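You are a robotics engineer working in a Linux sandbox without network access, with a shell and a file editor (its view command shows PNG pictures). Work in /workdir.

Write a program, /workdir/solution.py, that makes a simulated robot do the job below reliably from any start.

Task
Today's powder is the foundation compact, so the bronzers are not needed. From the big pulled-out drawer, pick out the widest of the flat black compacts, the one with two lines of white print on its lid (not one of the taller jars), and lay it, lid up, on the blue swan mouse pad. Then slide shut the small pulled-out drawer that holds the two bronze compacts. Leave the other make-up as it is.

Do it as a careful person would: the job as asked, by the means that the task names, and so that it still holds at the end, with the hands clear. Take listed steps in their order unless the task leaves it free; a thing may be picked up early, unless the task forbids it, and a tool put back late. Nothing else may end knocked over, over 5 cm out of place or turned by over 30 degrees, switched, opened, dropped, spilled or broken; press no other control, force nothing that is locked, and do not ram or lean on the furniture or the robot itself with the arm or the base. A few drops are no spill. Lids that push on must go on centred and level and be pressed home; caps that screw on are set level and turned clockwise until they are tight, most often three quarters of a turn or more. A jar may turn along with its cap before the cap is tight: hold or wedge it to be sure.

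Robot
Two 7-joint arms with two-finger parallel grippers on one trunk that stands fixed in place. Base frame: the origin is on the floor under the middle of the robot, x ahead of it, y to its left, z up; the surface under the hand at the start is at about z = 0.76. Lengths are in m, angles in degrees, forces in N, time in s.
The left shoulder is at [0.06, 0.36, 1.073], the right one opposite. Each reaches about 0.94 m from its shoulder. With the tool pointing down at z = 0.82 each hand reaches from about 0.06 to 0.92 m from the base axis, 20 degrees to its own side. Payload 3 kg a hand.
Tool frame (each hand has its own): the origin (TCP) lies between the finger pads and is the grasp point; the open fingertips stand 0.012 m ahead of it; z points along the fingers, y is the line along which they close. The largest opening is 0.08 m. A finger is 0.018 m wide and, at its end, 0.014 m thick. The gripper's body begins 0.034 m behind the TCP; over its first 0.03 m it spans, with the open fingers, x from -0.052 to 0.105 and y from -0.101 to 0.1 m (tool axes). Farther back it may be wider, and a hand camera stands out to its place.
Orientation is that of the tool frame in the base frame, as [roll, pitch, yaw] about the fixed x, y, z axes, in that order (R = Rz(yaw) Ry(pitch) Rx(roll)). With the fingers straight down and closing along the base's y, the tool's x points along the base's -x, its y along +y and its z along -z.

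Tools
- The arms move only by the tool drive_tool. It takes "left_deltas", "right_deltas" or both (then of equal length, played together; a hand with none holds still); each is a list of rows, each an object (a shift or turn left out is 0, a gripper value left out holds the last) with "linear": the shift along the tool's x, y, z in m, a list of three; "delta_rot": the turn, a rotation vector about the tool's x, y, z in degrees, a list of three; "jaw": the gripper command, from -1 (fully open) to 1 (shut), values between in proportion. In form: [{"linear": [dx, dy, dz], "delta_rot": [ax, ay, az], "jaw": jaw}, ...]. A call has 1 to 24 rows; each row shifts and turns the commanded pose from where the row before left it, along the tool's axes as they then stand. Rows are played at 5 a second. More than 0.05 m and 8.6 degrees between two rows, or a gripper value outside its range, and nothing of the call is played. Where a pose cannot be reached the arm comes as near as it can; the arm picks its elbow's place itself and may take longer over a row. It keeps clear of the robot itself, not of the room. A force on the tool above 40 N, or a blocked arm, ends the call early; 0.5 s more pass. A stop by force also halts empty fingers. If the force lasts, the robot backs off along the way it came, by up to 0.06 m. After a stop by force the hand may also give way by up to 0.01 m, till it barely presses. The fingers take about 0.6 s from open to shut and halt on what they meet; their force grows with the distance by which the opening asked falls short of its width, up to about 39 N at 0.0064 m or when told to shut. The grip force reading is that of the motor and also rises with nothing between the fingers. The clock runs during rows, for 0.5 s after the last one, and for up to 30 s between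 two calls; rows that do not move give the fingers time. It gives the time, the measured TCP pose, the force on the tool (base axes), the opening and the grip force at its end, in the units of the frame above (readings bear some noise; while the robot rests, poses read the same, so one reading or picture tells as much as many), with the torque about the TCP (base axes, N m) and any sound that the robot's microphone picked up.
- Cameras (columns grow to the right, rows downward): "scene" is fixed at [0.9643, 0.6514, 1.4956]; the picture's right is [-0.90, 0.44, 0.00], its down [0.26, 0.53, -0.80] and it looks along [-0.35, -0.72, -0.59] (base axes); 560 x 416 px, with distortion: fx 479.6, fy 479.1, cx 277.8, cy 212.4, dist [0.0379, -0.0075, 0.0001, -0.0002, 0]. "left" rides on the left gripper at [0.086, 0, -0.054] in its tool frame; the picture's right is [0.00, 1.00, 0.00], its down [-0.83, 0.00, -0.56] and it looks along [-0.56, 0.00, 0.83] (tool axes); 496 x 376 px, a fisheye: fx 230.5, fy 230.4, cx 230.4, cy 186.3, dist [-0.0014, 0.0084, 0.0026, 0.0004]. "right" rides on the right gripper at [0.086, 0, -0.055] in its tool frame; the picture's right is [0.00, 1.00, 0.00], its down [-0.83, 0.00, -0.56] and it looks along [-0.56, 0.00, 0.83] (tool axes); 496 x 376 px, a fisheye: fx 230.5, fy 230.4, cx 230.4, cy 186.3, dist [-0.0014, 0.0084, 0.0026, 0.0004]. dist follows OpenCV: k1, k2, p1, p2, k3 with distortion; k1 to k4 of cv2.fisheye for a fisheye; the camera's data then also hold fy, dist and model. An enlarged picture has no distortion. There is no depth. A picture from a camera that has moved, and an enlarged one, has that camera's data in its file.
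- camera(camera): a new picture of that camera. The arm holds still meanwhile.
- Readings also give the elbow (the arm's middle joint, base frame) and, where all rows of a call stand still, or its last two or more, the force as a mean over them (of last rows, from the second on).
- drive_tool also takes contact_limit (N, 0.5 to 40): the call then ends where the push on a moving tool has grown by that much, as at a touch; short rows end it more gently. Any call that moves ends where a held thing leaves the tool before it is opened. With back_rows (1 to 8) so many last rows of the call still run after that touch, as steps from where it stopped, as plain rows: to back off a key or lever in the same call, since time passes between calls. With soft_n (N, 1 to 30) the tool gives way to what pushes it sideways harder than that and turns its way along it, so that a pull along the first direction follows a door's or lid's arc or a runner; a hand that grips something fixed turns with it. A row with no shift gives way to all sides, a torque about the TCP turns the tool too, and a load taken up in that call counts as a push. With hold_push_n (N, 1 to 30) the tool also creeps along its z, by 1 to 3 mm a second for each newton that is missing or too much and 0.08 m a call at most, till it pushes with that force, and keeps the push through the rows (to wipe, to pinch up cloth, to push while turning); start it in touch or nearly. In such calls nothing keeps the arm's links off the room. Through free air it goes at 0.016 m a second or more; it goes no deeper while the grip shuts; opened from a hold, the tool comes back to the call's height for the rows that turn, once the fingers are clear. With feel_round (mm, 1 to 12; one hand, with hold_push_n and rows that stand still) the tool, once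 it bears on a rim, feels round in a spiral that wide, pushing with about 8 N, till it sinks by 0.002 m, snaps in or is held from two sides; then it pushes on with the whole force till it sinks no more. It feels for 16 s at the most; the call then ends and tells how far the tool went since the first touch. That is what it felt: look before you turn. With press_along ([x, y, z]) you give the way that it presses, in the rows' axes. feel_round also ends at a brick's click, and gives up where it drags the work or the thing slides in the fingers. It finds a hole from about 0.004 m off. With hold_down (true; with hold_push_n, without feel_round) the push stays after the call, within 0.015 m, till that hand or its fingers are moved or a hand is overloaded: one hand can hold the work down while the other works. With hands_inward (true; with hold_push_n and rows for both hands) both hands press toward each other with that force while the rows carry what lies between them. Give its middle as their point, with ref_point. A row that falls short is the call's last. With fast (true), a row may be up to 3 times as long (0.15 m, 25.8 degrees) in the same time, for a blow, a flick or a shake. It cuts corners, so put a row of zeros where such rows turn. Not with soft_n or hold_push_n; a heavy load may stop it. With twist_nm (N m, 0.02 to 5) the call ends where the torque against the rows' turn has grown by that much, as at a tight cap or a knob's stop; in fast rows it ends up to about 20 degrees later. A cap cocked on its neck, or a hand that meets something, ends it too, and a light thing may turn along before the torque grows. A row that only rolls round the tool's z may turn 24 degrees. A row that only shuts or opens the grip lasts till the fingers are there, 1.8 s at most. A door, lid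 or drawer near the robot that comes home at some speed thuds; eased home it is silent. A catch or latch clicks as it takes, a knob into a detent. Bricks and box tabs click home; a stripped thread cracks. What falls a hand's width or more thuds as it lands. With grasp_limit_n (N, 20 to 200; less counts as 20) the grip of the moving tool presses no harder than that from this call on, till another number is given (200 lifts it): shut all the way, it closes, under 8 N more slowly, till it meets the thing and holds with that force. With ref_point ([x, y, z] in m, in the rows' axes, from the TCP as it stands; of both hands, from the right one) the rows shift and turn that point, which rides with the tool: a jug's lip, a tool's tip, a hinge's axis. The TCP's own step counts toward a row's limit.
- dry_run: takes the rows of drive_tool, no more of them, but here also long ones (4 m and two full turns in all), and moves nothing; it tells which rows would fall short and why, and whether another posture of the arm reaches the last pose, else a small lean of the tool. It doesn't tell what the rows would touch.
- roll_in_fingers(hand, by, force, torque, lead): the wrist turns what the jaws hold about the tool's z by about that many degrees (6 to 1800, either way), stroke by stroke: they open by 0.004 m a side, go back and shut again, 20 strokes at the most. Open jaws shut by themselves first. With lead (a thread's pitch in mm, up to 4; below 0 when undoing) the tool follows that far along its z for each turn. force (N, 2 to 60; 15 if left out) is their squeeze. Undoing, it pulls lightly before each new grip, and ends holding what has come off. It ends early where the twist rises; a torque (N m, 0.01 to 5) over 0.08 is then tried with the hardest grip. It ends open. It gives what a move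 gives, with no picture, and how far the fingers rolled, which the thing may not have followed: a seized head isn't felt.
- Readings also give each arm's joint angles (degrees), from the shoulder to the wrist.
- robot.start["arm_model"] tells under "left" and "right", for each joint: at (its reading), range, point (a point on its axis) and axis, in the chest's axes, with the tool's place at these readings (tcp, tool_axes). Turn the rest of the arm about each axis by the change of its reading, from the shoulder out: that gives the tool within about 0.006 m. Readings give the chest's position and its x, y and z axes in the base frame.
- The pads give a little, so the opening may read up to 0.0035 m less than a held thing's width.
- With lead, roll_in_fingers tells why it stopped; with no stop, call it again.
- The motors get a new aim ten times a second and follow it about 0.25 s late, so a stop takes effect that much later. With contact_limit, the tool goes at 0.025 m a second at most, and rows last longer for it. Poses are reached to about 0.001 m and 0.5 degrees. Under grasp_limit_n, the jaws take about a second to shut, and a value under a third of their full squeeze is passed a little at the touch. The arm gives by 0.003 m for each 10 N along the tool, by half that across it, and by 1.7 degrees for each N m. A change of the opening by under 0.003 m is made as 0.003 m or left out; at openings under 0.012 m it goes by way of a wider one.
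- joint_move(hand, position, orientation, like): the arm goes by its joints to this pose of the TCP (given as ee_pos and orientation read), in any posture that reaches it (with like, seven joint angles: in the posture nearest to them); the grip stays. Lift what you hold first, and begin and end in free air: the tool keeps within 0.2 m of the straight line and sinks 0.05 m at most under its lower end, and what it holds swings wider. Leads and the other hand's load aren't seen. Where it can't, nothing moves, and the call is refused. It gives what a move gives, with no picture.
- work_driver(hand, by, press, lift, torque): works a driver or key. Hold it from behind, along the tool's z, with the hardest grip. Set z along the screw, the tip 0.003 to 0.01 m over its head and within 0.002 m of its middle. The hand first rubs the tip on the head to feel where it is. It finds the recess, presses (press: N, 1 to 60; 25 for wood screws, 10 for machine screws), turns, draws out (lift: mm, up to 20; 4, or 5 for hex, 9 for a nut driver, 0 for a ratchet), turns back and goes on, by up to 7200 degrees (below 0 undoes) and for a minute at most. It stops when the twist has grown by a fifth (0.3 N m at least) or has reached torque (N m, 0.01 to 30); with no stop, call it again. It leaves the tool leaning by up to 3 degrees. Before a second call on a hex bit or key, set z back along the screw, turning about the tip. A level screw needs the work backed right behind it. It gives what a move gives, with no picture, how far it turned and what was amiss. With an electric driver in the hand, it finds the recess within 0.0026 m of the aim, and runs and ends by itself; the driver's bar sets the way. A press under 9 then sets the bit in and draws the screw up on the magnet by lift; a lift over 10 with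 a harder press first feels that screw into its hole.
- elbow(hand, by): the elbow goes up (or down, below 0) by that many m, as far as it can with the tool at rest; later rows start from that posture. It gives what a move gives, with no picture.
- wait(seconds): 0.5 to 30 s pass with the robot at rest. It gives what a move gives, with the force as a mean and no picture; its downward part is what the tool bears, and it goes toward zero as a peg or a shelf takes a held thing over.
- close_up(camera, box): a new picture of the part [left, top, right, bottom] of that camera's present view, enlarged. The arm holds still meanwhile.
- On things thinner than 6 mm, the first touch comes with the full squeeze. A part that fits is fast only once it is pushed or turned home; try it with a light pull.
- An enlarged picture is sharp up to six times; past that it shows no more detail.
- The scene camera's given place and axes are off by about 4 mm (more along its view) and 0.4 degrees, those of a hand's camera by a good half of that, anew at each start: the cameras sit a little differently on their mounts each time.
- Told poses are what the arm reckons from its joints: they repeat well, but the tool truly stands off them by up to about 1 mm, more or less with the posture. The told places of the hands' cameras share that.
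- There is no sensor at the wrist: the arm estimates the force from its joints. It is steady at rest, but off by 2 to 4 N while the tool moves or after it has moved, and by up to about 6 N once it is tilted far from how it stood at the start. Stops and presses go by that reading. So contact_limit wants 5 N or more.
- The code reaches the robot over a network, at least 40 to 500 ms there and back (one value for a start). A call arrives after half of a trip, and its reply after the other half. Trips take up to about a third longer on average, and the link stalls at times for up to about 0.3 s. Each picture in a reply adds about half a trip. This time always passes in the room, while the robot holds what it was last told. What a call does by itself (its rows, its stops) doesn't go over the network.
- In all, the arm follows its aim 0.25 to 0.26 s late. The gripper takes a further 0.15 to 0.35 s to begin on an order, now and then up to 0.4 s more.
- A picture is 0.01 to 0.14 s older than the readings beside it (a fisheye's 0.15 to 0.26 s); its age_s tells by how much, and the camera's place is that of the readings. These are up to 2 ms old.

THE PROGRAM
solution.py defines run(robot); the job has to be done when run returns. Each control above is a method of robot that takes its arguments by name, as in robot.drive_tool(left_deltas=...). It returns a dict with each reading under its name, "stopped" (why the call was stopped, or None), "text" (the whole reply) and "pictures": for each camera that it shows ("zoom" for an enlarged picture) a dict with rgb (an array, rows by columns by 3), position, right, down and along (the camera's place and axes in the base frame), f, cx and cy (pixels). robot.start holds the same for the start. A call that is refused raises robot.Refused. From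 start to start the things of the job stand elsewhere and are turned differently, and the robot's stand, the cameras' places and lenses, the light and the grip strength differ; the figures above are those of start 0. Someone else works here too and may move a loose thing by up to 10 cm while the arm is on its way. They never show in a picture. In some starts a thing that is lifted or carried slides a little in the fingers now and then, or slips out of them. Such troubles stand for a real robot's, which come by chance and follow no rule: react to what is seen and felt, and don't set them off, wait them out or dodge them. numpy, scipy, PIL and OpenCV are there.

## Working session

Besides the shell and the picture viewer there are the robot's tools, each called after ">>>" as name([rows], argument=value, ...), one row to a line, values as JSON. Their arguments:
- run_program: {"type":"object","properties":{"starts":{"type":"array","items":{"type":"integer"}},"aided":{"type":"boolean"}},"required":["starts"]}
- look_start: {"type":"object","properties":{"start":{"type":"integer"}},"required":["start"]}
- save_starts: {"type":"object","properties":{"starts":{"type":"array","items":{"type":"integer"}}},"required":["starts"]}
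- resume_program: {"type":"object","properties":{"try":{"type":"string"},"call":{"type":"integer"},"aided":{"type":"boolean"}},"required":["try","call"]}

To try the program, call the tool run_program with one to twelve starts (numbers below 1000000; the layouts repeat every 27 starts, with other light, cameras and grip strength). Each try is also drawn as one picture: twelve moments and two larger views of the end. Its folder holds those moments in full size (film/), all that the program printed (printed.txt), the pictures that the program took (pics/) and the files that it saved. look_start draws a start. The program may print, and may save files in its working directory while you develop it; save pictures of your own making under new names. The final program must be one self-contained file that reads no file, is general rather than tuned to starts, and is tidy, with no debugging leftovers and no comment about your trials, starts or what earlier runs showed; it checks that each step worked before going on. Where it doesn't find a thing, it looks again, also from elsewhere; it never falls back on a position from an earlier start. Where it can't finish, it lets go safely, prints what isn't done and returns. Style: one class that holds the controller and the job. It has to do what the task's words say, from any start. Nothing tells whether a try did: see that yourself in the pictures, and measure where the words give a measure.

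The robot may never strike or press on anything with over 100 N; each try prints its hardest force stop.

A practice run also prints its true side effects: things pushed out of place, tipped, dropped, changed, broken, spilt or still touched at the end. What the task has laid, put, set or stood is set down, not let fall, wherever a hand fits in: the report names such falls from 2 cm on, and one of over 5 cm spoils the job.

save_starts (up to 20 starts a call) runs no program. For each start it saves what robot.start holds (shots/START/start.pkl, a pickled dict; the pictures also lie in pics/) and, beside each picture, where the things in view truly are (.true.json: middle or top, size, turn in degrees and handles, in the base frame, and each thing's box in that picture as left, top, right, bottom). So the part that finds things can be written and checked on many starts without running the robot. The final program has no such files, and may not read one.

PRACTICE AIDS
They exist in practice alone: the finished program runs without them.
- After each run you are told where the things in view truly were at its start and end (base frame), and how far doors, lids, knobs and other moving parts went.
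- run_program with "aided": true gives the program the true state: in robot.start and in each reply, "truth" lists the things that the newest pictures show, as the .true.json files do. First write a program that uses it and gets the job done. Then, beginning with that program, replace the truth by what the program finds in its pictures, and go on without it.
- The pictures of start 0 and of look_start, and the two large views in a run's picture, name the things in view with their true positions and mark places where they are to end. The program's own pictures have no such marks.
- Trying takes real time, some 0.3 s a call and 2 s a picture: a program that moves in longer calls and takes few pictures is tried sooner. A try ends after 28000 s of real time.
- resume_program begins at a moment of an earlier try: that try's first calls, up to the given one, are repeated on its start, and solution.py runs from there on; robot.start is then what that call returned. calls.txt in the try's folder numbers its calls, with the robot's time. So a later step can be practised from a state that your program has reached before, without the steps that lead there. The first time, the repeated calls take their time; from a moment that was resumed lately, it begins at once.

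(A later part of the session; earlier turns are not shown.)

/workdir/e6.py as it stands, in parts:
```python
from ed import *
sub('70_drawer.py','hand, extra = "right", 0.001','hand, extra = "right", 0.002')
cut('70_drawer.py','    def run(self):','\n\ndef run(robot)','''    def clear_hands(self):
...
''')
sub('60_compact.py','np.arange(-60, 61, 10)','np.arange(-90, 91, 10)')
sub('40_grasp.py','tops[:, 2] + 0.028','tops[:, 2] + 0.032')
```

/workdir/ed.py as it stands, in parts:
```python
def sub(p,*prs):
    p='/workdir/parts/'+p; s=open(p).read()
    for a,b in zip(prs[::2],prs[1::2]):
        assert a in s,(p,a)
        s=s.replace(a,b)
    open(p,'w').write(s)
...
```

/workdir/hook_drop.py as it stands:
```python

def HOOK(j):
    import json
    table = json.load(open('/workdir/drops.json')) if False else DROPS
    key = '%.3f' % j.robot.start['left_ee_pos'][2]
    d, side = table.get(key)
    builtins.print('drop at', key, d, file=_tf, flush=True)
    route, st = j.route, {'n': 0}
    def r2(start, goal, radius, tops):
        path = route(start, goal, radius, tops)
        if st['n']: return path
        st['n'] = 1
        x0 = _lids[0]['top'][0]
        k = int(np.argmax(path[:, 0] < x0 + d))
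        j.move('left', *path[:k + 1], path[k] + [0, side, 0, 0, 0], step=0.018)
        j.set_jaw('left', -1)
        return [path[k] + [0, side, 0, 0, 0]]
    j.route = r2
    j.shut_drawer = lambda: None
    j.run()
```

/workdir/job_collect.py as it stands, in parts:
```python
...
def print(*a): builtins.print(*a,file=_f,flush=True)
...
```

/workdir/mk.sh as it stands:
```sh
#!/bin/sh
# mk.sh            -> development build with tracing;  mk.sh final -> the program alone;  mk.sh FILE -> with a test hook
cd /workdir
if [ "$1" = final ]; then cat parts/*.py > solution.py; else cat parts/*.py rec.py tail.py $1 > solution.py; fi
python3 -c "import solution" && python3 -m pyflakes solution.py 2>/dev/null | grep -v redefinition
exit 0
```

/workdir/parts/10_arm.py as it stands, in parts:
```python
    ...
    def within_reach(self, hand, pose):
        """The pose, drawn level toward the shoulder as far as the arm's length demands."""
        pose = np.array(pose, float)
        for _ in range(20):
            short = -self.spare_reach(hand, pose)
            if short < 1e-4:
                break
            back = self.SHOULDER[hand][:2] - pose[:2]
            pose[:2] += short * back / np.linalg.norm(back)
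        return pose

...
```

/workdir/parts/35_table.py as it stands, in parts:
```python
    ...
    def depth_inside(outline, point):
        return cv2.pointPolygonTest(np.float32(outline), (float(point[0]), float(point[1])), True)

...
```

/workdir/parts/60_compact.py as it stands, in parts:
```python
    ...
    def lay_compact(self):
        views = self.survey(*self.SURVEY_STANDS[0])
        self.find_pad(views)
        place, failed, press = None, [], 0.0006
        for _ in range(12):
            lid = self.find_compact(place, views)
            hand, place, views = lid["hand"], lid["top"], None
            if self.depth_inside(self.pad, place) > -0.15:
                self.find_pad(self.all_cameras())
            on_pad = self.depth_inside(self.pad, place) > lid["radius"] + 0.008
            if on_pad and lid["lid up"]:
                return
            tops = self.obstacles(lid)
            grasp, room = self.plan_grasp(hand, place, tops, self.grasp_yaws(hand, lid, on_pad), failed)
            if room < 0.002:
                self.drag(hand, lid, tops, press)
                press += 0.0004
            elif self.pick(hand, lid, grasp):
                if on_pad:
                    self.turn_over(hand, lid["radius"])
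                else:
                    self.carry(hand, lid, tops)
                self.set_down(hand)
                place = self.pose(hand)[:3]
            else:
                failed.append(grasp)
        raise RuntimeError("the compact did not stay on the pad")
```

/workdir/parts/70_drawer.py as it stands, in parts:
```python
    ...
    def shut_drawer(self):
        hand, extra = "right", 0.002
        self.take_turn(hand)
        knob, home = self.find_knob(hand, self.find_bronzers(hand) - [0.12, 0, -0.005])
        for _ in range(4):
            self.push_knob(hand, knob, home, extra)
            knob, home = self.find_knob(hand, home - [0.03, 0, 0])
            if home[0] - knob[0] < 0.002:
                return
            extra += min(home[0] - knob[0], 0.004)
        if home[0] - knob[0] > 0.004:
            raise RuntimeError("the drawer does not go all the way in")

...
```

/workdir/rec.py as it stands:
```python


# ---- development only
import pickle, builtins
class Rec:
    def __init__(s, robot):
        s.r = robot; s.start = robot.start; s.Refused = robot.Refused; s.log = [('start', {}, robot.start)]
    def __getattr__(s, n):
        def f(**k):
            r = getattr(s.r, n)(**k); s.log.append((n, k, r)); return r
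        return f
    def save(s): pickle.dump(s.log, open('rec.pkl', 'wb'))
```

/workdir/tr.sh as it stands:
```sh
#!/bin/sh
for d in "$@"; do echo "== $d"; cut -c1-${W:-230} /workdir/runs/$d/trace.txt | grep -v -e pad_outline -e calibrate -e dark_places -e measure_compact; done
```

```bash
cd /workdir && python3 -c "
from PIL import Image, ImageDraw
ims=[]
for r,ns in (('025_start110',['022','054','082','109','134','159']),('025_start104',['023','039','060','074','103'])):
    for n in ns:
        im=Image.open(f'runs/{r}/pics/{n}_zoom.png').convert('RGB').resize((400,400)); ImageDraw.Draw(im).text((5,5),r[-3:]+' '+n,fill=(255,0,0)); ims.append(im)
W=Image.new('RGB',(1600,1200))
for i,im in enumerate(ims): W.paste(im,(400*(i%4),400*(i//4)))
W.save('v_slips.png')"; cut -c1-100 runs/025_start104/calls.txt | sed -n 26,95p | tr '\n' ';'
```

```text
26 44.9 s wait;27 45.1 s camera;28 45.6 s camera;29 46.0 s camera;30 53.4 s drive_tool;31 55.2 s wait;32 55.5 s close_up;33 58.6 s drive_tool;34 60.4 s wait;35 61.4 s drive_tool;36 63.8 s drive_tool;37 65.7 s drive_tool;38 67.8 s drive_tool;39 71.3 s drive_tool;40 72.9 s drive_tool;41 74.7 s drive_tool;42 76.5 s drive_tool;43 80.7 s drive_tool;44 82.5 s wait;45 82.8 s close_up;46 84.4 s drive_tool;47 86.1 s wait;48 86.5 s close_up;49 88.0 s drive_tool;50 89.8 s wait;51 90.1 s close_up;52 97.8 s wait;53 98.2 s camera;54 98.6 s camera;55 99.0 s camera;56 105.6 s drive_tool;57 107.0 s drive_tool;58 109.0 s wait;59 109.3 s close_up;60 112.4 s drive_tool;61 114.2 s wait;62 115.2 s drive_tool;63 117.9 s drive_tool;64 118.9 s drive_tool;65 120.7 s drive_tool;66 122.0 s drive_tool;67 127.5 s drive_tool;68 128.8 s wait;69 129.1 s camera;70 129.5 s camera;71 130.0 s camera;72 133.9 s drive_tool;73 134.8 s drive_tool;74 136.2 s drive_tool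;75 137.5 s drive_tool;76 139.1 s drive_tool;77 141.5 s drive_tool;78 142.9 s drive_tool;79 144.6 s wait;80 144.9 s close_up;81 146.5 s drive_tool;82 148.3 s wait;83 148.6 s close_up;84 150.1 s drive_tool;85 151.9 s wait;86 152.2 s close_up;87 160.6 s wait;88 160.8 s camera;89 161.3 s camera;90 161.7 s camera;91 165.5 s drive_tool;92 169.5 s drive_tool;93 170.8 s wait;94 171.2 s camera;95 173.9 s drive_tool;
```

View /workdir/v_slips.png

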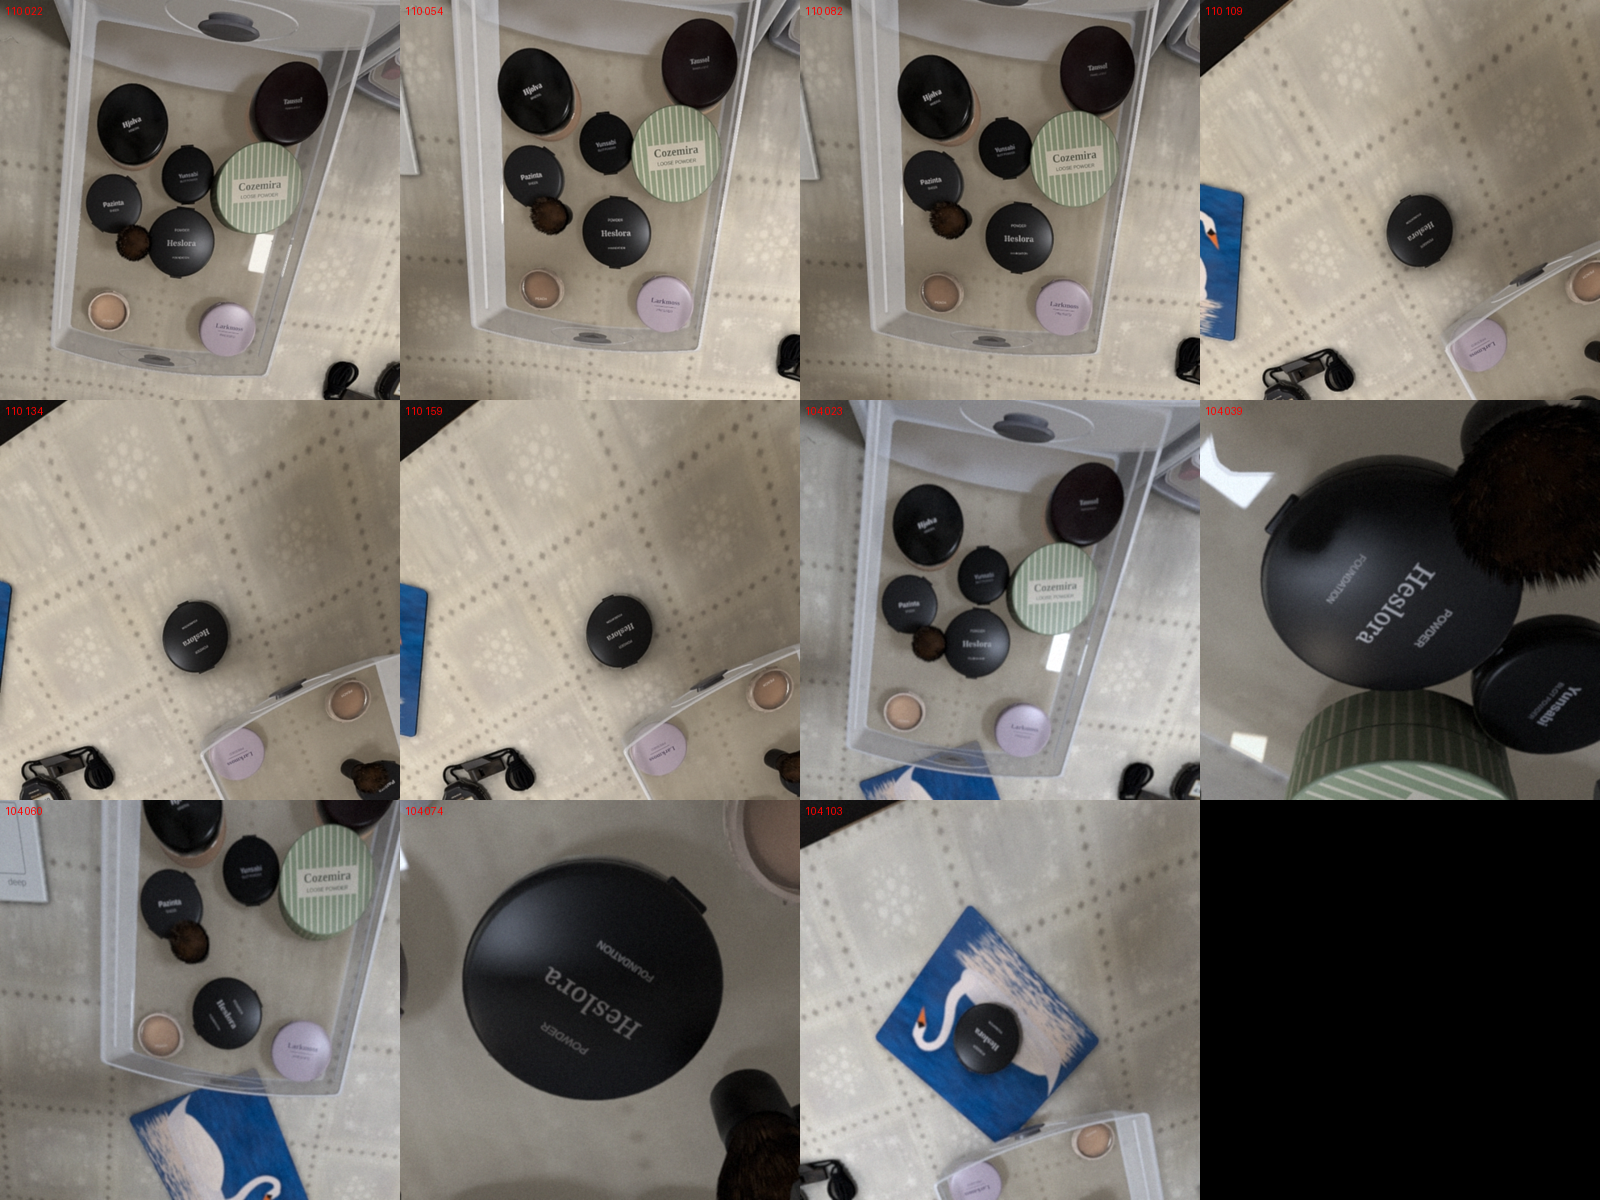

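```bash
cd /workdir && cat mkdrop.py; echo ------; cat hk.py; echo -----; cat ed.py; cat > hkp.py <<'E'

def run(robot):
    print(robot.start['text'][:900])
E
./mk.sh hkp.py
```

```text
import sys,pickle
a=sys.argv[1:]; D={}
for s,d in zip(a[::2],a[1::2]):
    D['%.3f'%pickle.load(open(f'shots/{s}/start.pkl','rb'))['left_ee_pos'][2]]=[float(x)/1000 for x in (d+',0').split(',')[:2]]
assert len(D)==len(a)//2
open('hk.py','w').write(open('hook_drop.py').read()+'\nDROPS=%r\n'%D)
------

def HOOK(j):
    j.shut_drawer = lambda: None
    if j.robot.start['left_ee_pos'][2] < 1.17:
        fp = j.find_pad
        def once(views):
            fp(views); j.pad = j.pad + [0.03, 0.095]; j.find_pad = fp
        j.find_pad = once
    else:
        la = j.landing
        def short(hand, *a):
            j.MAX_STRETCH = 0.47 if hand == 'left' else 0.712
            r = la(hand, *a); j.MAX_STRETCH = 0.712
            return r
        j.landing = short
    j.run()
-----
def sub(p,*prs):
    p='/workdir/parts/'+p; s=open(p).read()
    for a,b in zip(prs[::2],prs[1::2]):
        assert a in s,(p,a)
        s=s.replace(a,b)
    open(p,'w').write(s)
def cut(p,a,b,new):
    p='/workdir/parts/'+p; s=open(p).read(); i=s.index(a); k=s.index(b,i) if b else len(s)
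    open(p,'w').write(s[:i]+new+s[k:])
```

>>> resume_program(try="025_start110", call=35, aided=true)

```text
start 110: the program ran to its end; ended at 60 s after 0 calls; force stops 0; side effects: none; picture: runs/027_start110/film.png
truly, at the start (base frame, m): large black compact middle [0.718, 0.225, 0.778], turned -88.0 degrees; swan mouse pad top [0.326, -0.14, 0.764], turned 46.0 degrees; upper narrow unit middle drawer middle [0.852, -0.006, 1.008], slid to 0.15 (shut 0.0, open 0.176); sunny bronzer compact lid middle [0.828, 0.023, 1.011], turned to -0.0 degrees (shut 0.0, open 115.0); sunny bronzer compact middle [0.828, 0.023, 1.001], turned -78.0 degrees; amber bronzer compact lid middle [0.888, -0.036, 1.011], turned to -0.0 degrees (shut 0.0, open 115.0); amber bronzer compact middle [0.888, -0.036, 1.001], turned -78.0 degrees; lipstick middle [0.947, -0.047, 1.058], turned -75.0 degrees
truly, at the end (base frame, m): large black compact middle [0.7, 0.212, 0.778], turned -89.0 degrees; swan mouse pad top [0.326, -0.14, 0.764], turned 46.0 degrees; upper narrow unit middle drawer middle [0.852, -0.006, 1.008], slid to 0.15 (shut 0.0, open 0.176); large black compact lid middle [0.7, 0.212, 0.788], turned to -0.0 degrees (shut 0.0, open 115.0); kabuki brush middle [0.713, 0.277, 0.801], turned -90.0 degrees; large unit bottom drawer middle [0.754, 0.23, 0.789], slid to 0.301 (shut 0.0, open 0.306); striped powder box lid middle [0.783, 0.158, 0.8], turned -78.0 degrees; small black compact lid middle [0.789, 0.23, 0.785], turned to -0.0 degrees (shut 0.0, open 115.0); lilac compact lid middle [0.624, 0.149, 0.788], turned to -0.0 degrees (shut 0.0, open 115.0); small black compact middle [0.789, 0.23, 0.777], turned 102.0 degrees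; lilac compact middle [0.624, 0.149, 0.778], turned -50.0 degrees; striped powder box middle [0.783, 0.158, 0.788], turned -78.0 degrees; grey compact lid middle [0.749, 0.305, 0.786], turned to -0.0 degrees (shut 0.0, open 115.0); grey compact middle [0.748, 0.305, 0.777], turned 60.0 degrees; little peach compact lid middle [0.624, 0.297, 0.783], turned to -0.0 degrees (shut 0.0, open 115.0); little peach compact middle [0.625, 0.297, 0.776], turned -110.0 degrees
truly, parts that move: upper narrow unit middle drawer slides from 0 (shut) to 176 (open) mm: 150 at the start, 150 to 150 on the way, 150 at the end; sunny bronzer compact lid turns from 0 (shut) to 115 (open) degrees: -0 at the start, -0 to -0 on the way, -0 at the end; amber bronzer compact lid turns from 0 (shut) to 115 (open) degrees: -0 at the start, -0 to -0 on the way, -0 at the end; lilac compact lid turns from 0 (shut) to 115 (open) degrees: -0 at the start, -0 to -0 on the way, -0 at the end; little peach compact lid turns from 0 (shut) to 115 (open) degrees: -0 at the start, -0 to -0 on the way, -0 at the end; large black compact lid turns from 0 (shut) to 115 (open) degrees: -0 at the start, -0 to -0 on the way, -0 at the end; large unit bottom drawer slides from 0 (shut) to 306 (open) mm: 301 at the start, 301 to 301 on the way, 301 at the end; grey compact lid turns from 0 (shut) to 115 (open) degrees: -0 at the start, -0 to -0 on the way, -0 at the end
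time: 59.5
left_ee_pos: [0.6979, 0.2091, 0.8526]
left_orientation: [-179.9, 0.0, 132.6]
left_wrist_force: [-0.2, -0.7, -1.4]
left_moment: [-0.08, 0.07, -0.11]
left_opening: 0.0258
left_grip_force: 0.0
left_joint angles: [28.8, 36.0, -17.0, 102.5, 14.5, 43.7, -43.1]
left_elbow: [0.29, 0.2608, 1.2821]
right_ee_pos: [0.35, -0.6996, 1.2496]
right_orientation: [-179.9, 0.1, -140.0]
right_wrist_force: [-0.1, -0.2, -0.3]
right_moment: [-0.06, -0.09, -0.02]
right_opening: 0.0798
right_grip_force: 0.1
right_joint angles: [11.7, -32.2, -45.3, 112.5, -22.3, 91.2, -69.3]
right_elbow: [-0.0448, -0.4419, 1.371]
left joints allow a turn about the tool's z of: [200.0, -180.0]
chest position: [-0.0, -0.0001, 1.0729]
chest axes: [[1.0, 0.0, 0.0], [0.0, 1.0, 0.0001], [0.0, -0.0001, 1.0]]
stopped in row 4 (left hand): the held thing left the tool; the commanded pose is now the measured one
```

```bash
cd /workdir && python3 - <<'E'
from ed import *
sub('60_compact.py','for _ in range(12):','for _ in range(20):')
sub('70_drawer.py','hand, extra = "right", 0.002','hand, extra = "right", 0.0035','extra += min(home[0] - knob[0], 0.004)','extra += 0.002')
E
cat > hk.py <<'E'

def HOOK(j):
    j.shut_drawer = lambda: None
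    fp = j.find_pad; mode = []
    def first(views):
        fp(views); j.find_pad = fp
        if abs(j.pad.mean(0)[0] - 0.326) < 0.02:      # relay
            la = j.landing
            def short(hand, *a):
                j.MAX_STRETCH = 0.47 if hand == 'left' else 0.712
                r = la(hand, *a); j.MAX_STRETCH = 0.712
                return r
            j.landing = short
        else:                                          # pretend lid down once
            mc = j.measure_compact
            def fake(p):
                lid = mc(p)
                if lid and j.depth_inside(j.pad, lid['top']) > 0.04:
                    lid['lid up'] = False; j.measure_compact = mc
                return lid
            j.measure_compact = fake
    j.find_pad = first
    j.run()
E
./mk.sh hk.py
```

```text
(no output)
```

>>> run_program(starts=[110,106,111,103], aided=true)

```text
start 110: the program ran to its end; ended at 146 s after 82 calls; force stops 0; side effects: none; picture: runs/028_start110/film.png
truly, at the start (base frame, m): large black compact middle [0.718, 0.225, 0.778], turned -88.0 degrees; swan mouse pad top [0.326, -0.14, 0.764], turned 46.0 degrees; upper narrow unit middle drawer middle [0.852, -0.006, 1.008], slid to 0.15 (shut 0.0, open 0.176); sunny bronzer compact lid middle [0.828, 0.023, 1.011], turned to -0.0 degrees (shut 0.0, open 115.0); sunny bronzer compact middle [0.828, 0.023, 1.001], turned -78.0 degrees; amber bronzer compact lid middle [0.888, -0.036, 1.011], turned to -0.0 degrees (shut 0.0, open 115.0); amber bronzer compact middle [0.888, -0.036, 1.001], turned -78.0 degrees; lipstick middle [0.947, -0.047, 1.058], turned -75.0 degrees
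truly, at the end (base frame, m): large black compact middle [0.315, -0.127, 0.77], turned -89.0 degrees; swan mouse pad top [0.326, -0.14, 0.764], turned 46.0 degrees; upper narrow unit middle drawer middle [0.852, -0.006, 1.008], slid to 0.15 (shut 0.0, open 0.176)
truly, parts that move: upper narrow unit middle drawer slides from 0 (shut) to 176 (open) mm: 150 at the start, 150 to 150 on the way, 150 at the end; sunny bronzer compact lid turns from 0 (shut) to 115 (open) degrees: -0 at the start, -0 to -0 on the way, -0 at the end; amber bronzer compact lid turns from 0 (shut) to 115 (open) degrees: -0 at the start, -0 to -0 on the way, -0 at the end; lilac compact lid turns from 0 (shut) to 115 (open) degrees: -0 at the start, -0 to -0 on the way, -0 at the end; little peach compact lid turns from 0 (shut) to 115 (open) degrees: -0 at the start, -0 to -0 on the way, -0 at the end; large black compact lid turns from 0 (shut) to 115 (open) degrees: -0 at the start, -0 to 0.2 on the way, -0 at the end; large unit bottom drawer slides from 0 (shut) to 306 (open) mm: 301 at the start, 301 to 301.1 on the way, 301.1 at the end; grey compact lid turns from 0 (shut) to 115 (open) degrees: -0 at the start, -0 to -0 on the way, -0 at the end

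start 106: the program ran to its end; ended at 277 s after 140 calls; force stops 0; side effects: none; picture: runs/028_start106/film.png
truly, at the start (base frame, m): large black compact middle [0.768, 0.025, 0.778], turned -88.0 degrees; swan mouse pad top [0.407, -0.238, 0.764], turned 1.0 degrees; upper narrow unit middle drawer middle [0.902, -0.206, 1.008], slid to 0.15 (shut 0.0, open 0.176)
truly, at the end (base frame, m): large black compact middle [0.422, -0.256, 0.77], turned -92.0 degrees; swan mouse pad top [0.407, -0.238, 0.764], turned 1.0 degrees; upper narrow unit middle drawer middle [0.902, -0.206, 1.008], slid to 0.15 (shut 0.0, open 0.176)
truly, parts that move: upper narrow unit middle drawer slides from 0 (shut) to 176 (open) mm: 150 at the start, 150 to 150 on the way, 150 at the end; sunny bronzer compact lid turns from 0 (shut) to 115 (open) degrees: -0 at the start, -0 to -0 on the way, -0 at the end; little peach compact lid turns from 0 (shut) to 115 (open) degrees: -0 at the start, -0 to -0 on the way, -0 at the end; lilac compact lid turns from 0 (shut) to 115 (open) degrees: -0 at the start, -0 to -0 on the way, -0 at the end; large black compact lid turns from 0 (shut) to 115 (open) degrees: -0 at the start, -0 to 0.1 on the way, -0 at the end; large unit bottom drawer slides from 0 (shut) to 306 (open) mm: 301 at the start, 301 to 301.1 on the way, 301.1 at the end; grey compact lid turns from 0 (shut) to 115 (open) degrees: -0 at the start, -0 to -0 on the way, -0 at the end; small black compact lid turns from 0 (shut) to 115 (open) degrees: -0 at the start, -0 to -0 on the way, -0 at the end

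start 111: the program ran to its end; ended at 267 s after 135 calls; force stops 0; side effects: none; picture: runs/028_start111/film.png
truly, at the start (base frame, m): large black compact middle [0.768, 0.025, 0.778], turned -88.0 degrees; swan mouse pad top [0.42, -0.12, 0.764], turned -75.0 degrees; upper narrow unit middle drawer middle [0.902, -0.206, 1.008], slid to 0.15 (shut 0.0, open 0.176); sunny bronzer compact lid middle [0.878, -0.177, 1.011], turned to -0.0 degrees (shut 0.0, open 115.0); sunny bronzer compact middle [0.878, -0.177, 1.001], turned -78.0 degrees
truly, at the end (base frame, m): large black compact middle [0.442, -0.128, 0.77], turned -60.0 degrees; swan mouse pad top [0.42, -0.12, 0.764], turned -75.0 degrees; upper narrow unit middle drawer middle [0.902, -0.206, 1.008], slid to 0.15 (shut 0.0, open 0.176)
truly, parts that move: upper narrow unit middle drawer slides from 0 (shut) to 176 (open) mm: 150 at the start, 150 to 150 on the way, 150 at the end; sunny bronzer compact lid turns from 0 (shut) to 115 (open) degrees: -0 at the start, -0 to -0 on the way, -0 at the end; little peach compact lid turns from 0 (shut) to 115 (open) degrees: -0 at the start, -0 to -0 on the way, -0 at the end; lilac compact lid turns from 0 (shut) to 115 (open) degrees: -0 at the start, -0 to -0 on the way, -0 at the end; large black compact lid turns from 0 (shut) to 115 (open) degrees: -0 at the start, -0 to 0.2 on the way, -0 at the end; large unit bottom drawer slides from 0 (shut) to 306 (open) mm: 301 at the start, 301 to 301 on the way, 301 at the end; grey compact lid turns from 0 (shut) to 115 (open) degrees: -0 at the start, -0 to -0 on the way, -0 at the end; small black compact lid turns from 0 (shut) to 115 (open) degrees: -0 at the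 start, -0 to -0 on the way, -0 at the end

start 103: the program ran to its end; ended at 230 s after 134 calls; force stops 0; side effects: none; picture: runs/028_start103/film.png
truly, at the start (base frame, m): large black compact middle [0.718, 0.225, 0.778], turned -88.0 degrees; swan mouse pad top [0.396, 0.163, 0.764], turned -130.0 degrees; upper narrow unit middle drawer middle [0.852, -0.006, 1.008], slid to 0.15 (shut 0.0, open 0.176); little peach compact lid middle [0.624, 0.297, 0.783], turned to -0.0 degrees (shut 0.0, open 115.0); sunny bronzer compact lid middle [0.828, 0.023, 1.011], turned to -0.0 degrees (shut 0.0, open 115.0); little peach compact middle [0.625, 0.297, 0.776], turned -110.0 degrees; kabuki brush middle [0.713, 0.277, 0.801], turned -90.0 degrees; sunny bronzer compact middle [0.828, 0.023, 1.001], turned -78.0 degrees; stopwatch middle [0.572, -0.117, 0.769], turned -94.0 degrees; stopwatch lanyard middle [0.524, -0.11, 0.762]; stopwatch lanyard middle [0.529, -0.102, 0.763]; whistle middle [0.539, -0.066, 0.769], turned -100.0 degrees; amber bronzer compact lid middle [0.888, -0.036, 1.011], turned to -0.0 degrees (shut 0.0, open 115.0)
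truly, at the end (base frame, m): large black compact middle [0.379, 0.156, 0.77], turned -121.0 degrees; swan mouse pad top [0.396, 0.163, 0.764], turned -130.0 degrees; upper narrow unit middle drawer middle [0.852, -0.006, 1.008], slid to 0.15 (shut 0.0, open 0.176)
truly, parts that move: upper narrow unit middle drawer slides from 0 (shut) to 176 (open) mm: 150 at the start, 150 to 150 on the way, 150 at the end; little peach compact lid turns from 0 (shut) to 115 (open) degrees: -0 at the start, -0 to -0 on the way, -0 at the end; sunny bronzer compact lid turns from 0 (shut) to 115 (open) degrees: -0 at the start, -0 to -0 on the way, -0 at the end; amber bronzer compact lid turns from 0 (shut) to 115 (open) degrees: -0 at the start, -0 to -0 on the way, -0 at the end; lilac compact lid turns from 0 (shut) to 115 (open) degrees: -0 at the start, -0 to -0 on the way, -0 at the end; large black compact lid turns from 0 (shut) to 115 (open) degrees: -0 at the start, -0 to 0.3 on the way, -0 at the end; large unit bottom drawer slides from 0 (shut) to 306 (open) mm: 301 at the start, 300.9 to 301 on the way, 300.9 at the end; grey compact lid turns from 0 (shut) to 115 (open) degrees: -0 at the start, -0 to -0 on the way, -0 at the end
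```

```bash
cd /workdir && R=$(ls -d runs/028_* | xargs -n1 basename); python3 ev.py $R; W=200 ./tr.sh $R | grep -v -e way_clear -e lid_shift -e set_down -e carry
```

```text
028_start103 135 
   33l hold  tcp[0, 0, 786] c[0, 0, 778] t0
   41l hold  the force on the tool c tcp[-322, -62, 778] c[-322, -62, 770] t0
   42l free  tcp[-322, -62, 778] c[-322, -62, 770] t0
   65l hold  tcp[-321, -61, 778] c[-322, -62, 770] t0
   66l free  tcp[-321, -61, 778] c[-322, -62, 770] t0
   68l hold  tcp[-321, -61, 782] c[-322, -61, 770] t0
   70l hold  the force on the tool c tcp[-320, -60, 801] c[-331, -67, 803] t88
   72l hold  the force on the tool c tcp[-320, -61, 802] c[-330, -68, 803] t88
   73l free  tcp[-320, -61, 802] c[-329, -67, 803] t90
   76l hold  tcp[-330, -67, 806] c[-330, -66, 802] t90
   78l hold  the force on the tool c tcp[-327, -65, 783] c[-330, -67, 782] t172
   79l free  tcp[-327, -65, 783] c[-328, -66, 779] t180
   102l hold  tcp[-327, -66, 777] c[-328, -66, 779] t180
   103l free  tcp[-327, -66, 777] c[-328, -66, 779] t180
   105l hold  tcp[-327, -66, 781] c[-328, -66, 779] t180
   107l hold  the force on the tool c tcp[-326, -66, 802] c[-329, -67, 803] t92
   109l hold  the force on the tool c tcp[-327, -66, 802] c[-329, -67, 803] t92
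   110l free  tcp[-327, -66, 802] c[-328, -66, 803] t90
   113l hold  tcp[-339, -69, 807] c[-327, -66, 802] t89
   115l hold  the force on the tool c tcp[-336, -68, 787] c[-339, -69, 774] t5
   117l hold  the force on the tool c tcp[-336, -68, 785] c[-339, -69, 772] t4
   118l free  tcp[-336, -68, 785] c[-339, -69, 770] t0
028_start106 141 
   35l hold  tcp[-2, 1, 790] c[0, -1, 778] t0
   43l hold  the force on the tool c tcp[-362, -268, 782] c[-360, -270, 770] t0
   44l free  tcp[-362, -268, 782] c[-360, -270, 770] t0
   67r free  the force on the tool c tcp[-361, -269, 779] c[-360, -270, 770] t0
   69r hold  tcp[-362, -269, 781] c[-360, -270, 770] t0
   70r free  tcp[-362, -269, 781] c[-360, -270, 770] t0
   72r hold  tcp[-362, -269, 782] c[-361, -270, 770] t0
   74r hold  the force on the tool c tcp[-361, -269, 801] c[-353, -277, 802] t88
   76r hold  the force on the tool c tcp[-363, -269, 802] c[-354, -277, 802] t88
   77r free  tcp[-362, -269, 802] c[-355, -278, 802] t89
   80r hold  tcp[-352, -277, 807] c[-353, -276, 802] t89
   82r hold  the force on the tool c tcp[-354, -274, 784] c[-351, -277, 782] t171
   83r free  tcp[-354, -274, 784] c[-353, -275, 779] t180
   106r hold  tcp[-354, -273, 779] c[-352, -275, 779] t180
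   107r free  tcp[-354, -273, 779] c[-352, -275, 779] t180
   109r hold  tcp[-354, -273, 781] c[-353, -275, 779] t180
   111r hold  the force on the tool c tcp[-354, -273, 801] c[-352, -274, 803] t92
   113r hold  the force on the tool c tcp[-354, -274, 801] c[-352, -275, 803] t92
   114r free  tcp[-354, -274, 801] c[-354, -275, 803] t90
   117r hold  tcp[-346, -282, 807] c[-353, -274, 802] t90
   119r hold  the force on the tool c tcp[-349, -279, 786] c[-346, -281, 775] t6
   121r hold  the force on the tool c tcp[-349, -279, 784] c[-346, -281, 773] t5
   123r hold  the force on the tool c tcp[-349, -279, 784] c[-346, -281, 773] t5
   124r free  tcp[-349, -279, 784] c[-346, -281, 770] t0
028_start110 83 
   33l hold  tcp[-1, -1, 787] c[-1, -1, 778] t0
   35l free  the held thing left the tcp[-19, -16, 847] c[-18, -16, 778] t0
   55l hold  tcp[-20, -17, 787] c[-19, -17, 778] t0
   64l hold  the force on the tool c tcp[-404, -351, 782] c[-403, -352, 770] t0
   65l free  tcp[-404, -351, 782] c[-403, -352, 770] t0
028_start111 136 
   35l hold  tcp[-2, 0, 787] c[-1, -1, 778] t0
   43l hold  the force on the tool c tcp[-347, -143, 779] c[-346, -144, 770] t0
   44l free  tcp[-347, -143, 779] c[-346, -144, 770] t0
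   68r hold  tcp[-347, -145, 779] c[-346, -144, 770] t0
   69r free  tcp[-347, -145, 779] c[-346, -144, 770] t0
   71r hold  tcp[-347, -145, 784] c[-346, -145, 770] t0
   73r hold  the force on the tool c tcp[-347, -144, 804] c[-333, -150, 803] t88
   75r hold  the force on the tool c tcp[-347, -145, 804] c[-333, -150, 803] t88
   76r free  tcp[-347, -145, 804] c[-332, -149, 802] t88
   79r hold  tcp[-338, -151, 807] c[-335, -152, 802] t89
   81r hold  the force on the tool c tcp[-341, -150, 780] c[-336, -151, 782] t172
   82r free  tcp[-341, -149, 780] c[-338, -150, 779] t180
   105r hold  tcp[-339, -150, 778] c[-338, -150, 779] t180
   106r free  tcp[-339, -150, 778] c[-338, -150, 779] t180
   108r hold  tcp[-339, -150, 782] c[-338, -150, 779] t180
   110r hold  the force on the tool c tcp[-340, -149, 802] c[-337, -149, 803] t93
   112r hold  the force on the tool c tcp[-340, -150, 802] c[-337, -150, 803] t93
   113r free  tcp[-340, -150, 802] c[-339, -151, 802] t90
   116r hold  tcp[-328, -153, 807] c[-339, -150, 802] t90
   118r hold  the force on the tool c tcp[-332, -152, 783] c[-327, -153, 770] t1
   119r free  tcp[-331, -153, 783] c[-326, -153, 770] t0
== 028_start103
25 30.5 black_lids [{top:[0.7901, 0.2315, 0.7885],radius:0.0285,lid up:True,hinge:15.4162},{top:[0.7191, 0.2262, 0.7928],radius:0.0387,lid up:True,hinge:5.8716},{top:[0.7494, 0.3069, 0.79],radius:0.03
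25 30.5 plan_grasp [[0.7191, 0.2262, 0.7863, -47.4753, 0.0],0.0048]
33 54.1 pick True
34 56.0 landing [[0.397, 0.1635, 0.779, -47.4753, 0.0],True]
53 81.7 black_lids [{top:[0.3955, 0.1629, 0.7847],radius:0.0386,lid up:True,hinge:5.1787}]
57 88.6 plan_grasp [[0.3955, 0.1629, 0.7782, -144.44, 0.0],0.0300]
65 104.6 pick True
77 130.6 turn_over None
90 149.8 black_lids [{top:[0.3889, 0.1586, 0.7841],radius:0.0389,lid up:False,hinge:67.4166}]
94 156.6 plan_grasp [[0.3889, 0.1586, 0.7776, -163.4748, 0.0],0.0289]
102 173.0 pick True
114 197.6 turn_over None
129 218.8 black_lids [{top:[0.3787, 0.1558, 0.7845],radius:0.0386,lid up:True,hinge:-28.2539}]
shift {left:[0.0004, 0.0002, 0.0006],right:[0.0057, -0.0014, -0.0026]}
== 028_start106
26 37.1 black_lids [{top:[0.8421, 0.0297, 0.7898],radius:0.0285,lid up:True,hinge:14.3760},{top:[0.771, 0.0247, 0.7932],radius:0.0386,lid up:True,hinge:5.6499},{top:[0.8015, 0.1054, 0.7903],radius:0.0
26 37.1 plan_grasp [[0.771, 0.0247, 0.7892, -46.2506, 0.0],0.0045]
35 63.3 pick True
36 65.3 landing [[0.4062, -0.2437, 0.779, -46.2506, 0.0],True]
56 107.3 black_lids [{top:[0.4042, -0.2462, 0.7842],radius:0.0390,lid up:True,hinge:6.3292}]
60 115.1 plan_grasp [[0.4042, -0.2462, 0.7777, -44.7095, 24.0],0.0847]
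69 134.7 pick True
81 165.0 turn_over None
94 185.6 black_lids [{top:[0.4121, -0.2513, 0.7855],radius:0.0387,lid up:False,hinge:89.2083},{top:[0.5825, -0.3058, 0.762],radius:0.0234,lid up:False,hinge:-47.7993}]
98 192.2 plan_grasp [[0.4121, -0.2513, 0.779, -45.8488, 24.0],0.0776]
106 211.0 pick True
118 238.3 turn_over None
135 264.2 black_lids [{top:[0.4184, -0.2562, 0.7844],radius:0.0394,lid up:True,hinge:2.0095}]
shift {left:[0.0032, 0.0, 0.001],right:[0.0006, -0.0004, 0.0016]}
== 028_start110
25 30.1 black_lids [{top:[0.7895, 0.2318, 0.7891],radius:0.0285,lid up:True,hinge:15.6646},{top:[0.7183, 0.2264, 0.7933],radius:0.0386,lid up:True,hinge:6.4086},{top:[0.822, 0.2966, 0.8154],radius:0.0
25 30.1 plan_grasp [[0.7183, 0.2264, 0.7868, -47.4712, 0.0],0.0056]
33 53.6 pick True
34 55.5 landing [[0.3145, -0.1274, 0.779, -47.4712, 0.0],True]
47 73.2 black_lids [{top:[0.7894, 0.2318, 0.7899],radius:0.0285,lid up:True,hinge:13.2118},{top:[0.6997, 0.2106, 0.7936],radius:0.0386,lid up:True,hinge:7.0703},{top:[0.7485, 0.3072, 0.7912],radius:0.
47 73.2 plan_grasp [[0.6997, 0.2106, 0.7871, -46.143, 0.0],0.0049]
55 96.1 pick True
56 97.2 landing [[0.3145, -0.1274, 0.779, -46.143, 0.0],True]
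77 135.1 black_lids [{top:[0.3138, -0.1282, 0.7847],radius:0.0388,lid up:True,hinge:5.0187}]
shift {left:[0.0036, -0.0003, -0.0004],right:[0.0009, -0.001, -0.0022]}
== 028_start111
26 37.6 black_lids [{top:[0.8399, 0.0312, 0.7899],radius:0.0285,lid up:True,hinge:14.9560},{top:[0.7689, 0.0257, 0.7939],radius:0.0386,lid up:True,hinge:6.0294},{top:[0.7988, 0.1064, 0.7914],radius:0.
26 37.6 plan_grasp [[0.7689, 0.0257, 0.7874, -46.2496, 0.0],0.0037]
35 64.2 pick True
36 66.3 landing [[0.4206, -0.1196, 0.779, -46.2496, 0.0],True]
56 106.8 black_lids [{top:[0.4204, -0.1221, 0.7843],radius:0.0387,lid up:True,hinge:5.8339}]
60 113.7 plan_grasp [[0.4204, -0.1221, 0.7778, -23.5649, 0.0],1.0000]
68 131.1 pick True
80 159.8 turn_over None
93 180.8 black_lids [{top:[0.4289, -0.1278, 0.7845],radius:0.0387,lid up:False,hinge:-54.1145}]
97 187.6 plan_grasp [[0.4289, -0.1278, 0.778, -12.8083, 0.0],1.0000]
105 204.6 pick True
117 233.0 turn_over None
130 253.8 black_lids [{top:[0.4407, -0.1311, 0.784],radius:0.0388,lid up:True,hinge:34.3166}]
shift {left:[0.0011, -0.0003, -0.0021],right:[0.0008, -0.0011, 0.0013]}
```

```bash
cd /workdir && cat > hk.py <<'E'

def HOOK(j):
    j.shut_drawer = lambda: None
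    la = j.landing
    def short(hand, *a):
        j.MAX_STRETCH = 0.40 if hand == 'left' else 0.712
        r = la(hand, *a); j.MAX_STRETCH = 0.712
        return r
    j.landing = short
    j.run()
E
./mk.sh hk.py
```

```text
(no output)
```

>>> run_program(starts=[106,111], aided=true)

```text
start 106: the program ran to its end; ended at 503 s after 255 calls; force stops 0; side effects: none; picture: runs/029_start106/film.png
truly, at the start (base frame, m): large black compact middle [0.768, 0.025, 0.778], turned -88.0 degrees; swan mouse pad top [0.407, -0.238, 0.764], turned 1.0 degrees; upper narrow unit middle drawer middle [0.902, -0.206, 1.008], slid to 0.15 (shut 0.0, open 0.176)
truly, at the end (base frame, m): large black compact middle [0.345, -0.098, 0.766], turned -89.0 degrees; swan mouse pad top [0.407, -0.238, 0.764], turned 1.0 degrees; upper narrow unit middle drawer middle [0.902, -0.206, 1.008], slid to 0.15 (shut 0.0, open 0.176); large black compact lid middle [0.345, -0.098, 0.776], turned to -0.0 degrees (shut 0.0, open 115.0); swan mouse pad middle [0.407, -0.238, 0.762], turned 2.0 degrees; stopwatch lanyard middle [0.583, -0.239, 0.763]; stopwatch lanyard middle [0.587, -0.243, 0.762]; whistle middle [0.589, -0.265, 0.769], turned -100.0 degrees; stopwatch lanyard middle [0.579, -0.302, 0.763]; stopwatch lanyard middle [0.574, -0.31, 0.762]; knotted lanyard hank middle [0.618, -0.232, 0.767], turned -98.0 degrees; stopwatch middle [0.622, -0.317, 0.769], turned -93.0 degrees
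truly, parts that move: upper narrow unit middle drawer slides from 0 (shut) to 176 (open) mm: 150 at the start, 150 to 150 on the way, 150 at the end; sunny bronzer compact lid turns from 0 (shut) to 115 (open) degrees: -0 at the start, -0 to -0 on the way, -0 at the end; little peach compact lid turns from 0 (shut) to 115 (open) degrees: -0 at the start, -0 to -0 on the way, -0 at the end; lilac compact lid turns from 0 (shut) to 115 (open) degrees: -0 at the start, -0 to -0 on the way, -0 at the end; large black compact lid turns from 0 (shut) to 115 (open) degrees: -0 at the start, -0 to -0 on the way, -0 at the end; large unit bottom drawer slides from 0 (shut) to 306 (open) mm: 301 at the start, 301 to 301 on the way, 301 at the end; grey compact lid turns from 0 (shut) to 115 (open) degrees: -0 at the start, -0 to -0 on the way, -0 at the end; small black compact lid turns from 0 (shut) to 115 (open) degrees: -0 at the start, -0 to -0 on the way, -0 at the end
  return _nanquantile_unchecked(
Not done: lay the compact on the mouse pad; shut the bronzers' drawer (the wide black compact is nowhere to be seen).

start 111: the program ran to its end; ended at 1089 s after 630 calls; force stops 0; side effects: none; picture: runs/029_start111/film.png
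truly, at the start (base frame, m): large black compact middle [0.768, 0.025, 0.778], turned -88.0 degrees; swan mouse pad top [0.42, -0.12, 0.764], turned -75.0 degrees; upper narrow unit middle drawer middle [0.902, -0.206, 1.008], slid to 0.15 (shut 0.0, open 0.176); sunny bronzer compact lid middle [0.878, -0.177, 1.011], turned to -0.0 degrees (shut 0.0, open 115.0); sunny bronzer compact middle [0.878, -0.177, 1.001], turned -78.0 degrees
truly, at the end (base frame, m): large black compact middle [0.319, 0.017, 0.766], turned 131.0 degrees; swan mouse pad top [0.42, -0.12, 0.764], turned -75.0 degrees; upper narrow unit middle drawer middle [0.902, -0.206, 1.008], slid to 0.15 (shut 0.0, open 0.176)
truly, parts that move: upper narrow unit middle drawer slides from 0 (shut) to 176 (open) mm: 150 at the start, 150 to 150 on the way, 150 at the end; sunny bronzer compact lid turns from 0 (shut) to 115 (open) degrees: -0 at the start, -0 to -0 on the way, -0 at the end; little peach compact lid turns from 0 (shut) to 115 (open) degrees: -0 at the start, -0 to -0 on the way, -0 at the end; lilac compact lid turns from 0 (shut) to 115 (open) degrees: -0 at the start, -0 to -0 on the way, -0 at the end; large black compact lid turns from 0 (shut) to 115 (open) degrees: -0 at the start, -0 to -0 on the way, -0 at the end; large unit bottom drawer slides from 0 (shut) to 306 (open) mm: 301 at the start, 301 to 301 on the way, 301 at the end; grey compact lid turns from 0 (shut) to 115 (open) degrees: -0 at the start, -0 to -0 on the way, -0 at the end; small black compact lid turns from 0 (shut) to 115 (open) degrees: -0 at the start, -0 to -0 on the way, -0 at the end
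Not done: lay the compact on the mouse pad; shut the bronzers' drawer (the compact did not stay on the pad).
```

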